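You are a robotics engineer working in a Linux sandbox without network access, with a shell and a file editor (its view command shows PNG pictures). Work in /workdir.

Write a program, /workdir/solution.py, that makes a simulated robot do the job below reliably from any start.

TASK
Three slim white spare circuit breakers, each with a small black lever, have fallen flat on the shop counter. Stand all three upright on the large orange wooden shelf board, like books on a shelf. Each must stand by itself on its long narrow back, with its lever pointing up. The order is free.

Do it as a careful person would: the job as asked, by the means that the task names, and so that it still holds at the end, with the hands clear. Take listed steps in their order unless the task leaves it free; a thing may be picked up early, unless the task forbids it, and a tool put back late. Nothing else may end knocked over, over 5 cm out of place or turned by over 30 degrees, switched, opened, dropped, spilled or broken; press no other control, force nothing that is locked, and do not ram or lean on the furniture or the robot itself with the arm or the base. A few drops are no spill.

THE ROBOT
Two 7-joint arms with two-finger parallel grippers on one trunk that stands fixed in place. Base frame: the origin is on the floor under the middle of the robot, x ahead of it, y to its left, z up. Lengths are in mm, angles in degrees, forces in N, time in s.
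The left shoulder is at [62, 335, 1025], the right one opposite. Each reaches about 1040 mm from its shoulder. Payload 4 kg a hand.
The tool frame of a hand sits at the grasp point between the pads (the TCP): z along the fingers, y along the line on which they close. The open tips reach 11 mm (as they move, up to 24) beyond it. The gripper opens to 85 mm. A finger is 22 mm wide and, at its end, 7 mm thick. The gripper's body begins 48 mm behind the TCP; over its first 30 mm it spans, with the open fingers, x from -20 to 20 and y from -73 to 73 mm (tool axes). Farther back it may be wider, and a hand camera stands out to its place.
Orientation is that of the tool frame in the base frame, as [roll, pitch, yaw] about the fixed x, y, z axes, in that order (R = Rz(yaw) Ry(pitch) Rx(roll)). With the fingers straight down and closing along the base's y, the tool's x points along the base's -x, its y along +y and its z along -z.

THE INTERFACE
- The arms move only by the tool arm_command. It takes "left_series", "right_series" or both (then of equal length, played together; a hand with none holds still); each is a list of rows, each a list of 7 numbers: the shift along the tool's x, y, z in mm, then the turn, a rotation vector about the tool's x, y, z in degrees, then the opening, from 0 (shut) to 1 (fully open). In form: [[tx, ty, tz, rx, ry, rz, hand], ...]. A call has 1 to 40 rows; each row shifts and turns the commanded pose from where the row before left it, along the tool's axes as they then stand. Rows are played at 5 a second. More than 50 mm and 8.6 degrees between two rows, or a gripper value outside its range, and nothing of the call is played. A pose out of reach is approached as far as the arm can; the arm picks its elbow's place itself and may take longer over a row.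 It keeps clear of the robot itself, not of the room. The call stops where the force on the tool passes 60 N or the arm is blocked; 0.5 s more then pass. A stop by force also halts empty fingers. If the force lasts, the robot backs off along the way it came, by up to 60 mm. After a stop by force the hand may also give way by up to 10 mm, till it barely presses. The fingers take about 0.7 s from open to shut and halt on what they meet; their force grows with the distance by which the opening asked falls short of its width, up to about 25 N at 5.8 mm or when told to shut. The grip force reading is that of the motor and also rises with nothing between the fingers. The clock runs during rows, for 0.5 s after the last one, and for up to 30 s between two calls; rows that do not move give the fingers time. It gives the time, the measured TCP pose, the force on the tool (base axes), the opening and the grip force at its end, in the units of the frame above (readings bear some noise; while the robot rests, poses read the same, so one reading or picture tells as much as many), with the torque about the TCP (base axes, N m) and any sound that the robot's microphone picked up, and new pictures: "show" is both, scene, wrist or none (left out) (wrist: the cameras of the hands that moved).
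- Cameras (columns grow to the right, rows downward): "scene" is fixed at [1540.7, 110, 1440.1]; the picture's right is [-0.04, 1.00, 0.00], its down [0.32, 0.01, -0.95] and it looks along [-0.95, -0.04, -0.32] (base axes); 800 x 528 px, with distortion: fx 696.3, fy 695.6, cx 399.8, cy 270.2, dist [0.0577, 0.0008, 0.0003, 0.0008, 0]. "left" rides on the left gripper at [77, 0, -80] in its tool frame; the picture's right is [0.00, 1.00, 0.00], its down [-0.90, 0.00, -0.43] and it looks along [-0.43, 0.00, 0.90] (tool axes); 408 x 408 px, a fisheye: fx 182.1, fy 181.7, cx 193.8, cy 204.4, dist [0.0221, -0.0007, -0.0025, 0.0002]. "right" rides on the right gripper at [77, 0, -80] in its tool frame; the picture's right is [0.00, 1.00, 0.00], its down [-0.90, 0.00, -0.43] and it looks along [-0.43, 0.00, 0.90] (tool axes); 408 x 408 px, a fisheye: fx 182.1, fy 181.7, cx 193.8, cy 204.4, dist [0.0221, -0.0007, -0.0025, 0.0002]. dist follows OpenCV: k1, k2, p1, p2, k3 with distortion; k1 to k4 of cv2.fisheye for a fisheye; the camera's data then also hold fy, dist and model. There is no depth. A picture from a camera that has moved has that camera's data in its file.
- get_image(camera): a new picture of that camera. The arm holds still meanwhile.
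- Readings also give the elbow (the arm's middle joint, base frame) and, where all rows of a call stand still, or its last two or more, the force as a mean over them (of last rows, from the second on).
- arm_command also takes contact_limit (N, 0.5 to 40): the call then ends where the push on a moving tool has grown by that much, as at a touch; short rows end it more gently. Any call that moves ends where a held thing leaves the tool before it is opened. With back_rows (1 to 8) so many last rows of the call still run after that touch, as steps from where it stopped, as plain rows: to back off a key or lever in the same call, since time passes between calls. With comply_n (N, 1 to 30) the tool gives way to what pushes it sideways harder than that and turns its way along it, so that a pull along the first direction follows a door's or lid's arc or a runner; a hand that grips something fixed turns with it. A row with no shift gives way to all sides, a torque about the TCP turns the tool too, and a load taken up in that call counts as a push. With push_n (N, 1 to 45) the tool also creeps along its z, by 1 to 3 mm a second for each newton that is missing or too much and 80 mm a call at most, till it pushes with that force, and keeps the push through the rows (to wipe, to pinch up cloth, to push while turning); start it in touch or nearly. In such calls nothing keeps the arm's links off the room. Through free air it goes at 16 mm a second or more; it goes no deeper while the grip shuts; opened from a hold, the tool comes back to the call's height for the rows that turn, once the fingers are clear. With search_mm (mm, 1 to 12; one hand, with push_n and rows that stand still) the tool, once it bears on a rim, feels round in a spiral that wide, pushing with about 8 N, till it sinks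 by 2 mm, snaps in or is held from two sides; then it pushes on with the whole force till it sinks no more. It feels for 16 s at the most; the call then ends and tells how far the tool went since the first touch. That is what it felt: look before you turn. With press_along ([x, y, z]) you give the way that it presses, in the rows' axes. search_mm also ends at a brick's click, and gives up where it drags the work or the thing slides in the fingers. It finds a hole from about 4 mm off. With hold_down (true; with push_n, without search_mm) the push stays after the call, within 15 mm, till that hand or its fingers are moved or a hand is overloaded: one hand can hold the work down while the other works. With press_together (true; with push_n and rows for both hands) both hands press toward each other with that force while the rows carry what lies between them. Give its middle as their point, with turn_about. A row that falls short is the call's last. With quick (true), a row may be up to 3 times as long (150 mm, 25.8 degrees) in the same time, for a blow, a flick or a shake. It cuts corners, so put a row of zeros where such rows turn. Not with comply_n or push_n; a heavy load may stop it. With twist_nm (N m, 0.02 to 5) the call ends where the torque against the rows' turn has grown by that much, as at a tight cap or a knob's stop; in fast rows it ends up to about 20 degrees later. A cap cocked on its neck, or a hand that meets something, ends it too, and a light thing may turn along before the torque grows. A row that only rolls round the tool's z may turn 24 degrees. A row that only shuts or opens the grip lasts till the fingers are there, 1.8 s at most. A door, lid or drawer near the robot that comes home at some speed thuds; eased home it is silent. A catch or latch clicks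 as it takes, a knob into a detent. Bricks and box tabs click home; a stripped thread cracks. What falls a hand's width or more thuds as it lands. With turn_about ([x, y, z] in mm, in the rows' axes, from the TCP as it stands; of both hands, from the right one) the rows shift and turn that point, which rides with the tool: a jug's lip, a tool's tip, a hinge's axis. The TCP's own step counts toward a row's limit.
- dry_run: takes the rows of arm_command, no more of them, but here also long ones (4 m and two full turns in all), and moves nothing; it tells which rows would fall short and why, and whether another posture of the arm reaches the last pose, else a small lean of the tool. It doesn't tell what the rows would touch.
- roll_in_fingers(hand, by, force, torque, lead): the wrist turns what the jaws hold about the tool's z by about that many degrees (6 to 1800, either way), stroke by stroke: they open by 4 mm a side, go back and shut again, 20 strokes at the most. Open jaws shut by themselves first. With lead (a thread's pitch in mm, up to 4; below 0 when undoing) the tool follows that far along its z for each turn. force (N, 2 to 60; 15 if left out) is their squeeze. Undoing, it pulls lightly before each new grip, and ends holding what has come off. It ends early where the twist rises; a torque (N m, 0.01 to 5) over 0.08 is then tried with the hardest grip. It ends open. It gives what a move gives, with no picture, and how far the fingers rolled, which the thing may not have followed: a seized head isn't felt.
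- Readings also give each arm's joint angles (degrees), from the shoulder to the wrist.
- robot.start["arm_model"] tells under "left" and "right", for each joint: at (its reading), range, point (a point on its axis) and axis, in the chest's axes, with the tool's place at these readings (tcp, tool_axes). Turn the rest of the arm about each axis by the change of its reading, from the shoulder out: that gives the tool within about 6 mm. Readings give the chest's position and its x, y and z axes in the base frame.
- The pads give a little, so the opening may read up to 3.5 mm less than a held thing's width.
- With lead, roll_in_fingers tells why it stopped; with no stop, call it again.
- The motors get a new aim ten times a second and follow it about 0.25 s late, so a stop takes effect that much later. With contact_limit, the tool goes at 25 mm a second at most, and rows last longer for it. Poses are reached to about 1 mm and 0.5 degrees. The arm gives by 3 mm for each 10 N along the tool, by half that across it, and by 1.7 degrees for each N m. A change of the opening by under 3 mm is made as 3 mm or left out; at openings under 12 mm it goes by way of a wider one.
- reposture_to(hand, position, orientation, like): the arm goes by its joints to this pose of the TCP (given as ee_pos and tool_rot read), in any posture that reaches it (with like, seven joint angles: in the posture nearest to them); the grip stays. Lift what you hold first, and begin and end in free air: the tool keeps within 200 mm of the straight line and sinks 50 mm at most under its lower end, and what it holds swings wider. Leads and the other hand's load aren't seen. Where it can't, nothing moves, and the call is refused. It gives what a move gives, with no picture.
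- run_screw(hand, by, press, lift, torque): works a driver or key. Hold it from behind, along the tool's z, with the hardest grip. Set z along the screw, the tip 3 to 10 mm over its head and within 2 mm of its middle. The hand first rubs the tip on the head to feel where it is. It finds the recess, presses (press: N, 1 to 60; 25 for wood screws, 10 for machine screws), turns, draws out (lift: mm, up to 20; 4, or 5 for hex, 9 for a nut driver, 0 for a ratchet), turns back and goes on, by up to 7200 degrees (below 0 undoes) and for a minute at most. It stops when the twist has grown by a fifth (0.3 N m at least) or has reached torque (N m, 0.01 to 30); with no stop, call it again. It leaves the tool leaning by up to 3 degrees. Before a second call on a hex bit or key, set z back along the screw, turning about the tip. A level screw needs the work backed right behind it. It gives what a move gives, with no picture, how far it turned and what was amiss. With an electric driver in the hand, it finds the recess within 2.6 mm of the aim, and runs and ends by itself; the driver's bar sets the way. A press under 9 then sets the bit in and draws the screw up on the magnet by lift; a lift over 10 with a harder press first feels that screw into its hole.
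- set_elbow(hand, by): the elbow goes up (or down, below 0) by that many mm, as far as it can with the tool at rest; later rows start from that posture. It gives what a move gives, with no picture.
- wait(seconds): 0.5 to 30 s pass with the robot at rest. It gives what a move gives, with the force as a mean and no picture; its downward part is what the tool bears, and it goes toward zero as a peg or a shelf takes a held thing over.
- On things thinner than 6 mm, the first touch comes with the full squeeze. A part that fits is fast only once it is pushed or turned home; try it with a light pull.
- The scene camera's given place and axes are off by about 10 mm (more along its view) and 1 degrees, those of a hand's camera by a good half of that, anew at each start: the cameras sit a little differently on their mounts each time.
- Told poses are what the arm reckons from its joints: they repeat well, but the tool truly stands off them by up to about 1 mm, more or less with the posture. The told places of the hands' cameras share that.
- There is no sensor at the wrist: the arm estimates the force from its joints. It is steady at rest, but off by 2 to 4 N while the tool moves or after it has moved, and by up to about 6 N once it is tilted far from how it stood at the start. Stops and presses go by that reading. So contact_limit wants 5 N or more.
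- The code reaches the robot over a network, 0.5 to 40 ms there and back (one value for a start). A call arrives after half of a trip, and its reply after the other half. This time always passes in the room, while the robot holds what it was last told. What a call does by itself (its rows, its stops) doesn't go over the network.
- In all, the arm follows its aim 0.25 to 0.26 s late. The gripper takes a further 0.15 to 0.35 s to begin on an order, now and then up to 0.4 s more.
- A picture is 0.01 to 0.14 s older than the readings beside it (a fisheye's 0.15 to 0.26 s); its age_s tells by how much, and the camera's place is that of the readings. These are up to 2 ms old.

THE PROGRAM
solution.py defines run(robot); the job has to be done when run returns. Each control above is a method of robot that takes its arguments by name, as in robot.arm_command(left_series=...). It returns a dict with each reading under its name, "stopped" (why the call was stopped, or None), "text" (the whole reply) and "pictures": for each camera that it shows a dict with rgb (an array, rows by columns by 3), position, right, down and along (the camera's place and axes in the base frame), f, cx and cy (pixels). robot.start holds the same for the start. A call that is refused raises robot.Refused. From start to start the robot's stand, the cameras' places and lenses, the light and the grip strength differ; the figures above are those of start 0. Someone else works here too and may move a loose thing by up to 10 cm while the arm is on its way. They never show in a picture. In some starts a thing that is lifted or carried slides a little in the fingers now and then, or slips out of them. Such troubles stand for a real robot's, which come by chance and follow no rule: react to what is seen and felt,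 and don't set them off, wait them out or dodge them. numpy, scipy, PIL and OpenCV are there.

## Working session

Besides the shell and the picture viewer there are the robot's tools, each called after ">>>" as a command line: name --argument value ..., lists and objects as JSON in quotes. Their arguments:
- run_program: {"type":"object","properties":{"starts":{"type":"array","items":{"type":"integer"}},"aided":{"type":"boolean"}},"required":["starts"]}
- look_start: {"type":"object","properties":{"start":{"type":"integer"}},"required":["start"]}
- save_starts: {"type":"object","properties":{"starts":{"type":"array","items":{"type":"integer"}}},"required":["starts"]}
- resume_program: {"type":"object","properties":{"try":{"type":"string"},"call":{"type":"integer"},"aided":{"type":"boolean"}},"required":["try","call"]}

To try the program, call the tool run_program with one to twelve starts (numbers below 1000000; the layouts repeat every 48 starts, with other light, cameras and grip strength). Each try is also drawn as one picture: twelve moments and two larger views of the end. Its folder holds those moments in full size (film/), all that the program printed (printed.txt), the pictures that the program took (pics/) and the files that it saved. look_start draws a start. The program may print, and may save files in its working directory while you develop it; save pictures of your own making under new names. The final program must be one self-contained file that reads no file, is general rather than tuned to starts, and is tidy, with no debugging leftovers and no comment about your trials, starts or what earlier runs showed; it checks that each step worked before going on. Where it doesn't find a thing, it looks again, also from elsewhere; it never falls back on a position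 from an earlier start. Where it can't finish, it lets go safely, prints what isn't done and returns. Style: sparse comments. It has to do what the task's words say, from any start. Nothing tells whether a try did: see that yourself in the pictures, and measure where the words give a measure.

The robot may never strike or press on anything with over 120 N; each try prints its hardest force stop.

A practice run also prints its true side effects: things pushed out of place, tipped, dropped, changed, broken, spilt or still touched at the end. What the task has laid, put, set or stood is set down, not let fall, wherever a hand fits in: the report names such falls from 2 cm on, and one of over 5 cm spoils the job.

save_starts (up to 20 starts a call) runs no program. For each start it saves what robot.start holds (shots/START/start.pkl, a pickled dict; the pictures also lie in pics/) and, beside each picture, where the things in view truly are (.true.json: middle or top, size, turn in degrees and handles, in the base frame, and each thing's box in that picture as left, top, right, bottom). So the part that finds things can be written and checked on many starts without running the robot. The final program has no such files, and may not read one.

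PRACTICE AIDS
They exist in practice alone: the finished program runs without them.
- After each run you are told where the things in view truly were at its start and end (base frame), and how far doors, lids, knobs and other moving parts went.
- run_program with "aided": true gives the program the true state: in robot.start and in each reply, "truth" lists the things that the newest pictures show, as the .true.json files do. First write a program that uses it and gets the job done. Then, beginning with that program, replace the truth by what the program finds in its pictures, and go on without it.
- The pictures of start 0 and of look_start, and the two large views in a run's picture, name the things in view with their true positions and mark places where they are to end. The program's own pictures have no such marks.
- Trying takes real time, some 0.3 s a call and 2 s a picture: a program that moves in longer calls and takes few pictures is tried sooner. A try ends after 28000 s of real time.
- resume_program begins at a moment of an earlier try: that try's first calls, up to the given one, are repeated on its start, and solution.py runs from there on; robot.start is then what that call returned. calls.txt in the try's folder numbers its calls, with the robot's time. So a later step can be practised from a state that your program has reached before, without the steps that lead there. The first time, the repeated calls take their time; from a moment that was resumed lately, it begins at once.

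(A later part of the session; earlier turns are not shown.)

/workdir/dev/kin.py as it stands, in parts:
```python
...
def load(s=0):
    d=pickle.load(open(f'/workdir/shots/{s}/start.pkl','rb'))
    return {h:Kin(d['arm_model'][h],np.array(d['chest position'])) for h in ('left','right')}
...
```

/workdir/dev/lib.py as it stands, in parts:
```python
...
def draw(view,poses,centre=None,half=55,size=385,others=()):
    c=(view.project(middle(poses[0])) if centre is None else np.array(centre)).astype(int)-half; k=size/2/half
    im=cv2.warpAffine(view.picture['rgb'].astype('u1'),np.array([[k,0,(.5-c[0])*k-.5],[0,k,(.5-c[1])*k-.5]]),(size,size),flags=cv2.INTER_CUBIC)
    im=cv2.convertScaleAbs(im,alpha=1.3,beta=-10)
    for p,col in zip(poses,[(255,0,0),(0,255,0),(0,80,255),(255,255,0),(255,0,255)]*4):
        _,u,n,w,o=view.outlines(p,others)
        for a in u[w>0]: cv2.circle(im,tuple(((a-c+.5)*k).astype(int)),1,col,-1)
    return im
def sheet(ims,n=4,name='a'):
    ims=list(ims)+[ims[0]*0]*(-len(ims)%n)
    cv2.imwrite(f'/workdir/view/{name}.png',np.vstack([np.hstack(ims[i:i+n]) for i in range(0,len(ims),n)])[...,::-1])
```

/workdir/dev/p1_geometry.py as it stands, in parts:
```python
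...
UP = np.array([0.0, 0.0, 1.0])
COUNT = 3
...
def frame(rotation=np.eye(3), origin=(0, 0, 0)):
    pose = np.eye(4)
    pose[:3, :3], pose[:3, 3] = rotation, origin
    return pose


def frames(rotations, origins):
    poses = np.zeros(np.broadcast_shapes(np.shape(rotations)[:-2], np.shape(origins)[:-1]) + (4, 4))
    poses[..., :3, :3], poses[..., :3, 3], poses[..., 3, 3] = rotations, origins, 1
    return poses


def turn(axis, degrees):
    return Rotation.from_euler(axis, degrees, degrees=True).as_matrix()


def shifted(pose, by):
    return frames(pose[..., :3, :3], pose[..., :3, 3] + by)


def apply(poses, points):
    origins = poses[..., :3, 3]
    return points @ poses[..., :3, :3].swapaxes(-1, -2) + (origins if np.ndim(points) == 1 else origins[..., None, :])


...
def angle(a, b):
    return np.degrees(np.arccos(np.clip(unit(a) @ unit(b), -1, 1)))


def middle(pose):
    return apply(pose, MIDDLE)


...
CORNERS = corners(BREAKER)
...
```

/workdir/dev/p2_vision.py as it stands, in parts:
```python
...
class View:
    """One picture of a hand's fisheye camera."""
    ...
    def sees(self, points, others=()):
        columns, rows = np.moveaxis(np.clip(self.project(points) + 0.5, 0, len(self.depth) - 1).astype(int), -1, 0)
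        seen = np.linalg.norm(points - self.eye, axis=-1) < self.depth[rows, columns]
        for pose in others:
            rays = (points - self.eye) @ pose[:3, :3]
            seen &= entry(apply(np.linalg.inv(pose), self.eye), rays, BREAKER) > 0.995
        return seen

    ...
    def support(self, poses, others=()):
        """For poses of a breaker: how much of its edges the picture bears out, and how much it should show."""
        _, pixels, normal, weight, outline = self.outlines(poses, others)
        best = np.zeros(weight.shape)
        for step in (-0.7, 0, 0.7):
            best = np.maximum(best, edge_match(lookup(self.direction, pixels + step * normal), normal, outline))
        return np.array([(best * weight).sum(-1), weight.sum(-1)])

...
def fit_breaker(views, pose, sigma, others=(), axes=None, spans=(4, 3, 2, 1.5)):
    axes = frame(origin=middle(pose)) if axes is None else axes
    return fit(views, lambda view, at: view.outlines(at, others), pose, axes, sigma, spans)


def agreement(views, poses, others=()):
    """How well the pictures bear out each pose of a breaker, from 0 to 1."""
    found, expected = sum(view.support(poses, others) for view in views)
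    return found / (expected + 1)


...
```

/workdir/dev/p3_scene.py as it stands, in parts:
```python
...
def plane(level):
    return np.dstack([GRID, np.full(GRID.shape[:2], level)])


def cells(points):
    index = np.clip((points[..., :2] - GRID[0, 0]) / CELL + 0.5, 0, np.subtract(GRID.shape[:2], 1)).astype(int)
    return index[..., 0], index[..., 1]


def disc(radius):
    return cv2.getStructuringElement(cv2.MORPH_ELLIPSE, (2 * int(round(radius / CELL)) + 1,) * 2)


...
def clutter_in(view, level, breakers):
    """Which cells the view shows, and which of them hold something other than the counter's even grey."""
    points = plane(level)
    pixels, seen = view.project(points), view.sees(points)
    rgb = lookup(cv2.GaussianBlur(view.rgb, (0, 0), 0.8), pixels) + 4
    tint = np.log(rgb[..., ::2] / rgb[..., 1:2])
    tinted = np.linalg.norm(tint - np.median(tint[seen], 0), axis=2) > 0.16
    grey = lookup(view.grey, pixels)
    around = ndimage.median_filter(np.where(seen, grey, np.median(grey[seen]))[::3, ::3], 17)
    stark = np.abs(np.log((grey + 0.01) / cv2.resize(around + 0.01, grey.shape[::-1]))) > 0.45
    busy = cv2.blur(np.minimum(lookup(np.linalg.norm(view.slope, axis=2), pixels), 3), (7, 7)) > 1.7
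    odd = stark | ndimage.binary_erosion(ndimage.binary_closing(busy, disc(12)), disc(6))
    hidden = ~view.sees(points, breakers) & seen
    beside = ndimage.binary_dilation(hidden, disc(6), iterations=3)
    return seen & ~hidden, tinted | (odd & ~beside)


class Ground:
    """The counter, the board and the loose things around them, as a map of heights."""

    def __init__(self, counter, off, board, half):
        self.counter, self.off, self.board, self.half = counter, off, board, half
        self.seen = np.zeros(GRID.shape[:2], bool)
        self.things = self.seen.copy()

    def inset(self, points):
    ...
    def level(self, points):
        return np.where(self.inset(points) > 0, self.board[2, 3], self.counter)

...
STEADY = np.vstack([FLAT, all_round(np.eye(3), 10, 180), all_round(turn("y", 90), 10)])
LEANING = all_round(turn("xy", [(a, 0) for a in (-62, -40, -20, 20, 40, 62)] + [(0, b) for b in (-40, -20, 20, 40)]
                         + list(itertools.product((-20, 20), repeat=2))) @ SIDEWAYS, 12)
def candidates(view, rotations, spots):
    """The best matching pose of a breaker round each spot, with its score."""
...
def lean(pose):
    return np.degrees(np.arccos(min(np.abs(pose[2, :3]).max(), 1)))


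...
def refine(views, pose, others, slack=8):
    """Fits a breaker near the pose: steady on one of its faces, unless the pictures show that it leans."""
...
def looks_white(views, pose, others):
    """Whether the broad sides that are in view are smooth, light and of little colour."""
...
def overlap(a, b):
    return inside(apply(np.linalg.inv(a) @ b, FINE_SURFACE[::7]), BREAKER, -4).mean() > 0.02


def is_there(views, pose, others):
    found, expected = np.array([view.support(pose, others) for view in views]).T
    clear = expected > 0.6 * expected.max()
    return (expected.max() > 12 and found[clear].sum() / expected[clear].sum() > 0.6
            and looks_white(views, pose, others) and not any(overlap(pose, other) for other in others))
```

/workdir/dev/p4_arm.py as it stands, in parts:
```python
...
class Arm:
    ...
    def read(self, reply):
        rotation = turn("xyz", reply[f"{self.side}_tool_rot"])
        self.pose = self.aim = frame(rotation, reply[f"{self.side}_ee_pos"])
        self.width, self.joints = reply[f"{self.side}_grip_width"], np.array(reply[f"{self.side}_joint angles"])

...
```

View /workdir/view/a.png

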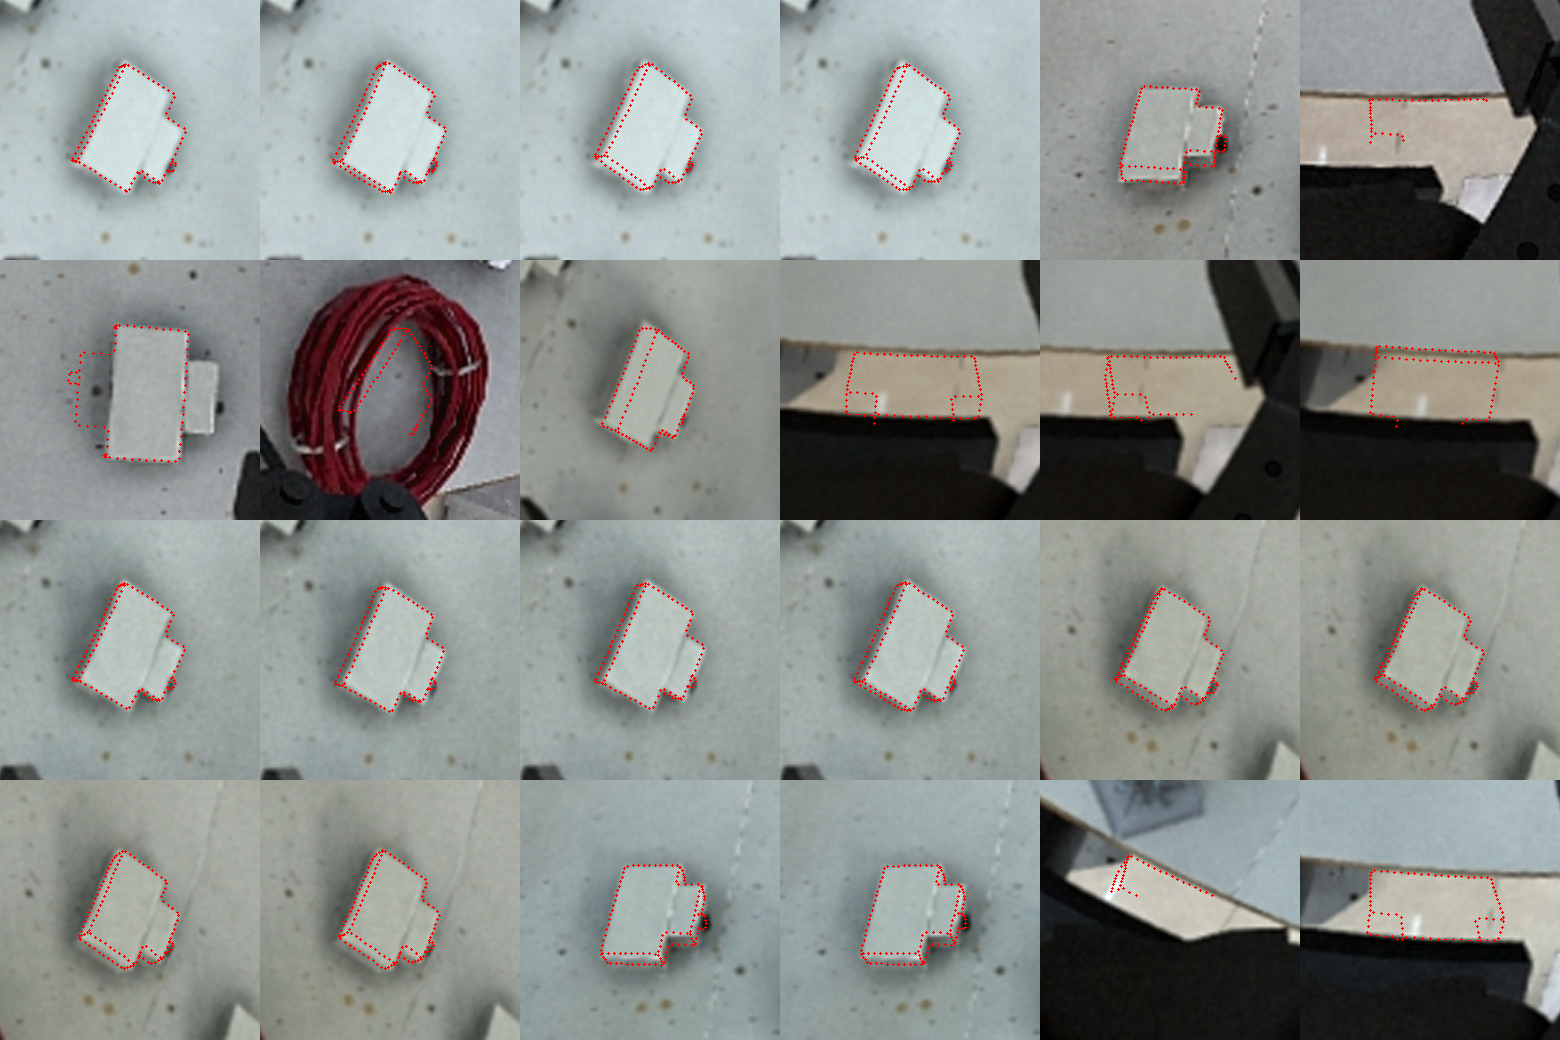

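```bash
cd /workdir; python3 - <<'E'
p='/workdir/dev/p3_scene.py'; s=open(p).read()
a=s.index('    odd = stark |'); b=s.index('class Ground')
s=s[:a]+'''    hidden = ~view.sees(points, breakers) & seen
    apart = ~ndimage.binary_dilation(hidden, disc(6), iterations=3)
    busy = ndimage.binary_erosion(ndimage.binary_closing(busy & apart, disc(9)), disc(6))
    return seen & ~hidden, tinted | (stark & apart) | busy


'''+s[b:]
a=s.index('def is_there')
s=s[:a]+'''def credit(views, pose, others):
    """The views' agreement with the pose, allowing each camera a small error of aim; 0 if it is hardly in view."""
    aims = np.array(list(itertools.product((-0.006, 0, 0.006), repeat=2)))
    totals = np.zeros(2)
    for view in views:
        shifts = aims @ view.camera[:3, :2].T * np.linalg.norm(middle(pose) - view.eye)
        found, expected = view.support(shifted(pose, shifts), others)
        best = (found / (expected + 1)).argmax()
        totals += np.array([found[best], expected[best]]) * expected[best]
    return totals[0] / (totals[1] + 60) * looks_white(views, pose, others)


def best_three(views, pool):
    found, scores = [], []
    while pool and len(found) < COUNT:
        marks = [credit(views, pose, found) - 0.02 * (lean(pose) > 1) for pose in pool]
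        if max(marks) < 0.48:
            break
        found.append(pool[np.argmax(marks)])
        scores.append(max(marks))
        pool = [pose for pose in pool if not overlap(pose, found[-1])]
    return found, scores


def find_breakers(views, ground, expected):
    """Looks for the breakers where they are expected, then all over, and at last leaning on something too."""
    def plausible(pose):
        centre = middle(pose)
        gap = apply(pose, CORNERS)[:, 2].min() - np.array([ground.level(centre), ground.counter])
        return gap[0] < 26 and gap[1] > -12 and not ground.off[cells(centre)]

    spots = plane(0)[10::20, 10::20][~ground.off[10::20, 10::20]]
    spots[:, 2] = ground.level(spots)
    pool = [refine(views, pose, [other for other in expected if other is not pose]) for pose in expected]
    found, scores = best_three(views, list(filter(plausible, pool)))
    for rotations in (STEADY, LEANING):
        sure = [pose for pose, score in zip(found, scores) if score > 0.6]
        if len(sure) == COUNT:
            break
        guesses = [guess for view in views for guess in candidates(
            view, rotations, spots[view.sees(spots) & (np.linalg.norm(spots - view.eye, axis=1) < 500)])]
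        guesses = [pose for _, pose in sorted(guesses, key=lambda guess: -guess[0])[:300]
                   if not any(overlap(pose, other) for other in sure)]
        pool += [refine(views, pose, sure) for pose in guesses[:70]]
        found, scores = best_three(views, list(filter(plausible, pool)))
    return found


def find_in_hand(view, held):
    """Where the breaker sits in the tool frame after any slide or turn between the pads; None if it doesn't show."""
    slides = np.arange(-15, 15.1, 1.5)
    changes = np.array([(x, 0, z, 0, a, 0) for x in slides for z in slides[::2] for a in np.arange(-36, 37, 3.0)])
    pads = view.tool @ frame(origin=[0, 0, 12])
    moves = frames(turn("y", changes[:, 4:5]), changes[:, :3])
    poses = pads @ moves @ np.linalg.inv(pads) @ view.tool @ held
    doubt = np.linalg.norm(changes / [300, 1, 300, 1, 600, 1], axis=1)
    found, expected = view.support(poses)
    best = np.argsort(doubt - found / (expected + 20))[:12]
    fits = np.array([fit_breaker([view], poses[i], [2, 1, 2, 0, 3, 0], axes=pads, spans=(3, 2, 1.5)) for i in best])
    found, expected = view.support(fits)
    scores = found / (expected + 20) - doubt[best]
    return np.linalg.inv(view.tool) @ fits[scores.argmax()] if scores.max() > 0.35 else None
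'''
open(p,'w').write(s)
E
cat > dev/t9.py <<'E'
exec(open('dev/lib.py').read()); exec(open('dev/p3_scene.py').read())
M=pickle.load(open('dev/mounts3.pkl','rb'))
def tip(w): return 11+np.sqrt(57.15**2-(37.6-(85-w)/2)**2)-43.0-0.6*(85-w)/40
def grasp(z,x,p): return frame(np.c_[x,np.cross(z,x),z],p)
a=np.radians(45); z=np.array([np.sin(a),-np.cos(a),0]); x=np.array([np.cos(a),np.sin(a),0])
GH=grasp(z,x,np.array([14,-6.5,32.5])-tip(65)*z+11*x)
a=np.radians(30); z=np.array([0,-np.cos(a),-np.sin(a)]); x=np.array([0,-np.sin(a),np.cos(a)])
GN=grasp(z,x,np.array([0,-6.5,47.5+22*np.cos(a)])-tip(44)*z-11*x)
ims=[]
for f in M:
    if '006' in f: continue
    L=pickle.load(open(f,'rb')); m=M[f]
    for e in L:
        if e['name'] in('carryN','setN','carryH') and e['width']>30:
            G=GN if e['name'][-1]=='N' else GH
            v=View(e['pic'],e['tool'],m,e['width']); t0=time.time(); h=find_in_hand(v,np.linalg.inv(G)); N=e['tool']@np.linalg.inv(G)
            B=[t for t in e['truth'] if 'breaker' in t['name']]
            if not B: continue
            t=min(B,key=lambda t:np.linalg.norm(t['centre']-e['tool'][:3,3]))
            Q=e['tool']@h if h is not None else N
            c=apply(Q,np.array([0,0,36.])); tl=angle(Q[:3,2],UP); slid=np.linalg.norm(apply(N,np.array([0,0,36.]))-t['centre']); err=c-t['centre']
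            if slid>4 or np.linalg.norm(err)>2.5 or abs(tl-t['tilt'])>2 or h is None:
                print(f[14:-8],e['name'],'slid %.0f'%slid,'err',err.round(1),'tilt %.1f true %d'%(tl,t['tilt']),'lean %.1f'%lean(Q),'agr %.2f'%agreement([v],Q),h is None)
                ims.append(draw(v,[Q],centre=(194,270),half=95,size=300))
            else: print('.%.2f'%agreement([v],Q),end='')
print(time.time()-t0)
sheet(ims[:20],5)
E
python3 dev/t9.py
```

```text
.0.62.0.740 setN slid 1 err [-0.3  0.5 -2.8] tilt 0.8 true 1 lean 0.8 agr 0.75 False
0 carryH slid 1 err [ 0.3 -0.1 -2.7] tilt 89.6 true 90 lean 0.7 agr 0.59 False
0 carryN slid 0 err [ 0.5  1.  -3.2] tilt 1.2 true 1 lean 1.2 agr 0.74 False
0 setN slid 1 err [-0.6  1.  -3. ] tilt 0.8 true 1 lean 0.8 agr 0.76 False
.0.620 carryN slid 1 err [ 0.5  0.6 -2.6] tilt 1.0 true 1 lean 1.0 agr 0.75 False
0 setN slid 1 err [-0.1  0.4 -3.2] tilt 0.7 true 0 lean 0.7 agr 0.74 False
.0.592 carryH slid 0 err [-1.1 -0.4  2.4] tilt 90.0 true 90 lean 5.5 agr 0.59 False
.0.64.0.59.0.73.0.73.0.582 carryN slid 11 err [-0.2 -0.4  0.6] tilt 17.8 true 18 lean 17.8 agr 0.76 False
2 setN slid 11 err [ 0.2 -0.1 -0.4] tilt 18.1 true 18 lean 18.1 agr 0.76 False
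.0.64.0.75.0.73.0.57.0.74.0.75.0.5621 carryN slid 1 err [ 0.3  0.6 -2.6] tilt 0.4 true 0 lean 0.4 agr 0.76 False
.0.75.0.673 carryN slid 3 err [ 2.5 -2.3 -0.9] tilt 0.4 true 1 lean 0.4 agr 0.75 False
3 setN slid 3 err [ 2.1 -2.1 -1.2] tilt 0.6 true 1 lean 0.6 agr 0.75 False
.0.593 carryN slid 3 err [ 2.2 -2.  -1.7] tilt 1.0 true 1 lean 1.0 agr 0.76 False
3 setN slid 3 err [ 2.1 -2.5 -2.2] tilt 0.4 true 0 lean 0.4 agr 0.76 False
3 carryH slid 2 err [-0.3 -1.2  2.5] tilt 90.6 true 91 lean 5.0 agr 0.66 False
3 carryN slid 4 err [ 2.2 -2.7 -1.2] tilt 0.5 true 1 lean 0.5 agr 0.77 False
3 setN slid 3 err [ 1.8 -2.1 -1.6] tilt 0.5 true 0 lean 0.5 agr 0.76 False
4 carryH slid 1 err [-1.3 -0.   2.5] tilt 89.7 true 90 lean 3.0 agr 0.66 False
4 carryN slid 0 err [-0.1 -0.3 -2.6] tilt 0.9 true 0 lean 0.9 agr 0.72 False
4 setN slid 0 err [ 0.1 -0.2 -3.2] tilt 0.9 true 1 lean 0.9 agr 0.73 False
.0.61.0.75.0.73.0.64.0.71.0.72.0.72.0.78.0.78.0.69.0.76.0.77.0.635 carryN slid 2 err [ 0.9  1.  -3.2] tilt 2.3 true 1 lean 2.3 agr 0.77 False
5 setN slid 2 err [ 0.1  0.9 -2.5] tilt 1.2 true 0 lean 1.2 agr 0.77 False
.0.67.0.676 carryN slid 3 err [-0.5  1.  -2.3] tilt 0.4 true 0 lean 0.4 agr 0.70 False
.0.676 carryH slid 1 err [ 0.1 -1.  -2.7] tilt 90.4 true 90 lean 0.5 agr 0.61 False
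6 carryH slid 0 err [ 0.5 -0.9 -3.6] tilt 89.9 true 89 lean 4.6 agr 0.67 False
.0.72.0.70.0.66.0.62.0.658 carryN slid 4 err [ 0.4 -1.5 -0.2] tilt 0.7 true 0 lean 0.7 agr 0.74 False
8 setN slid 4 err [ 1.2 -1.8 -1.3] tilt 0.7 true 0 lean 0.7 agr 0.74 False
1.1178522109985352
```

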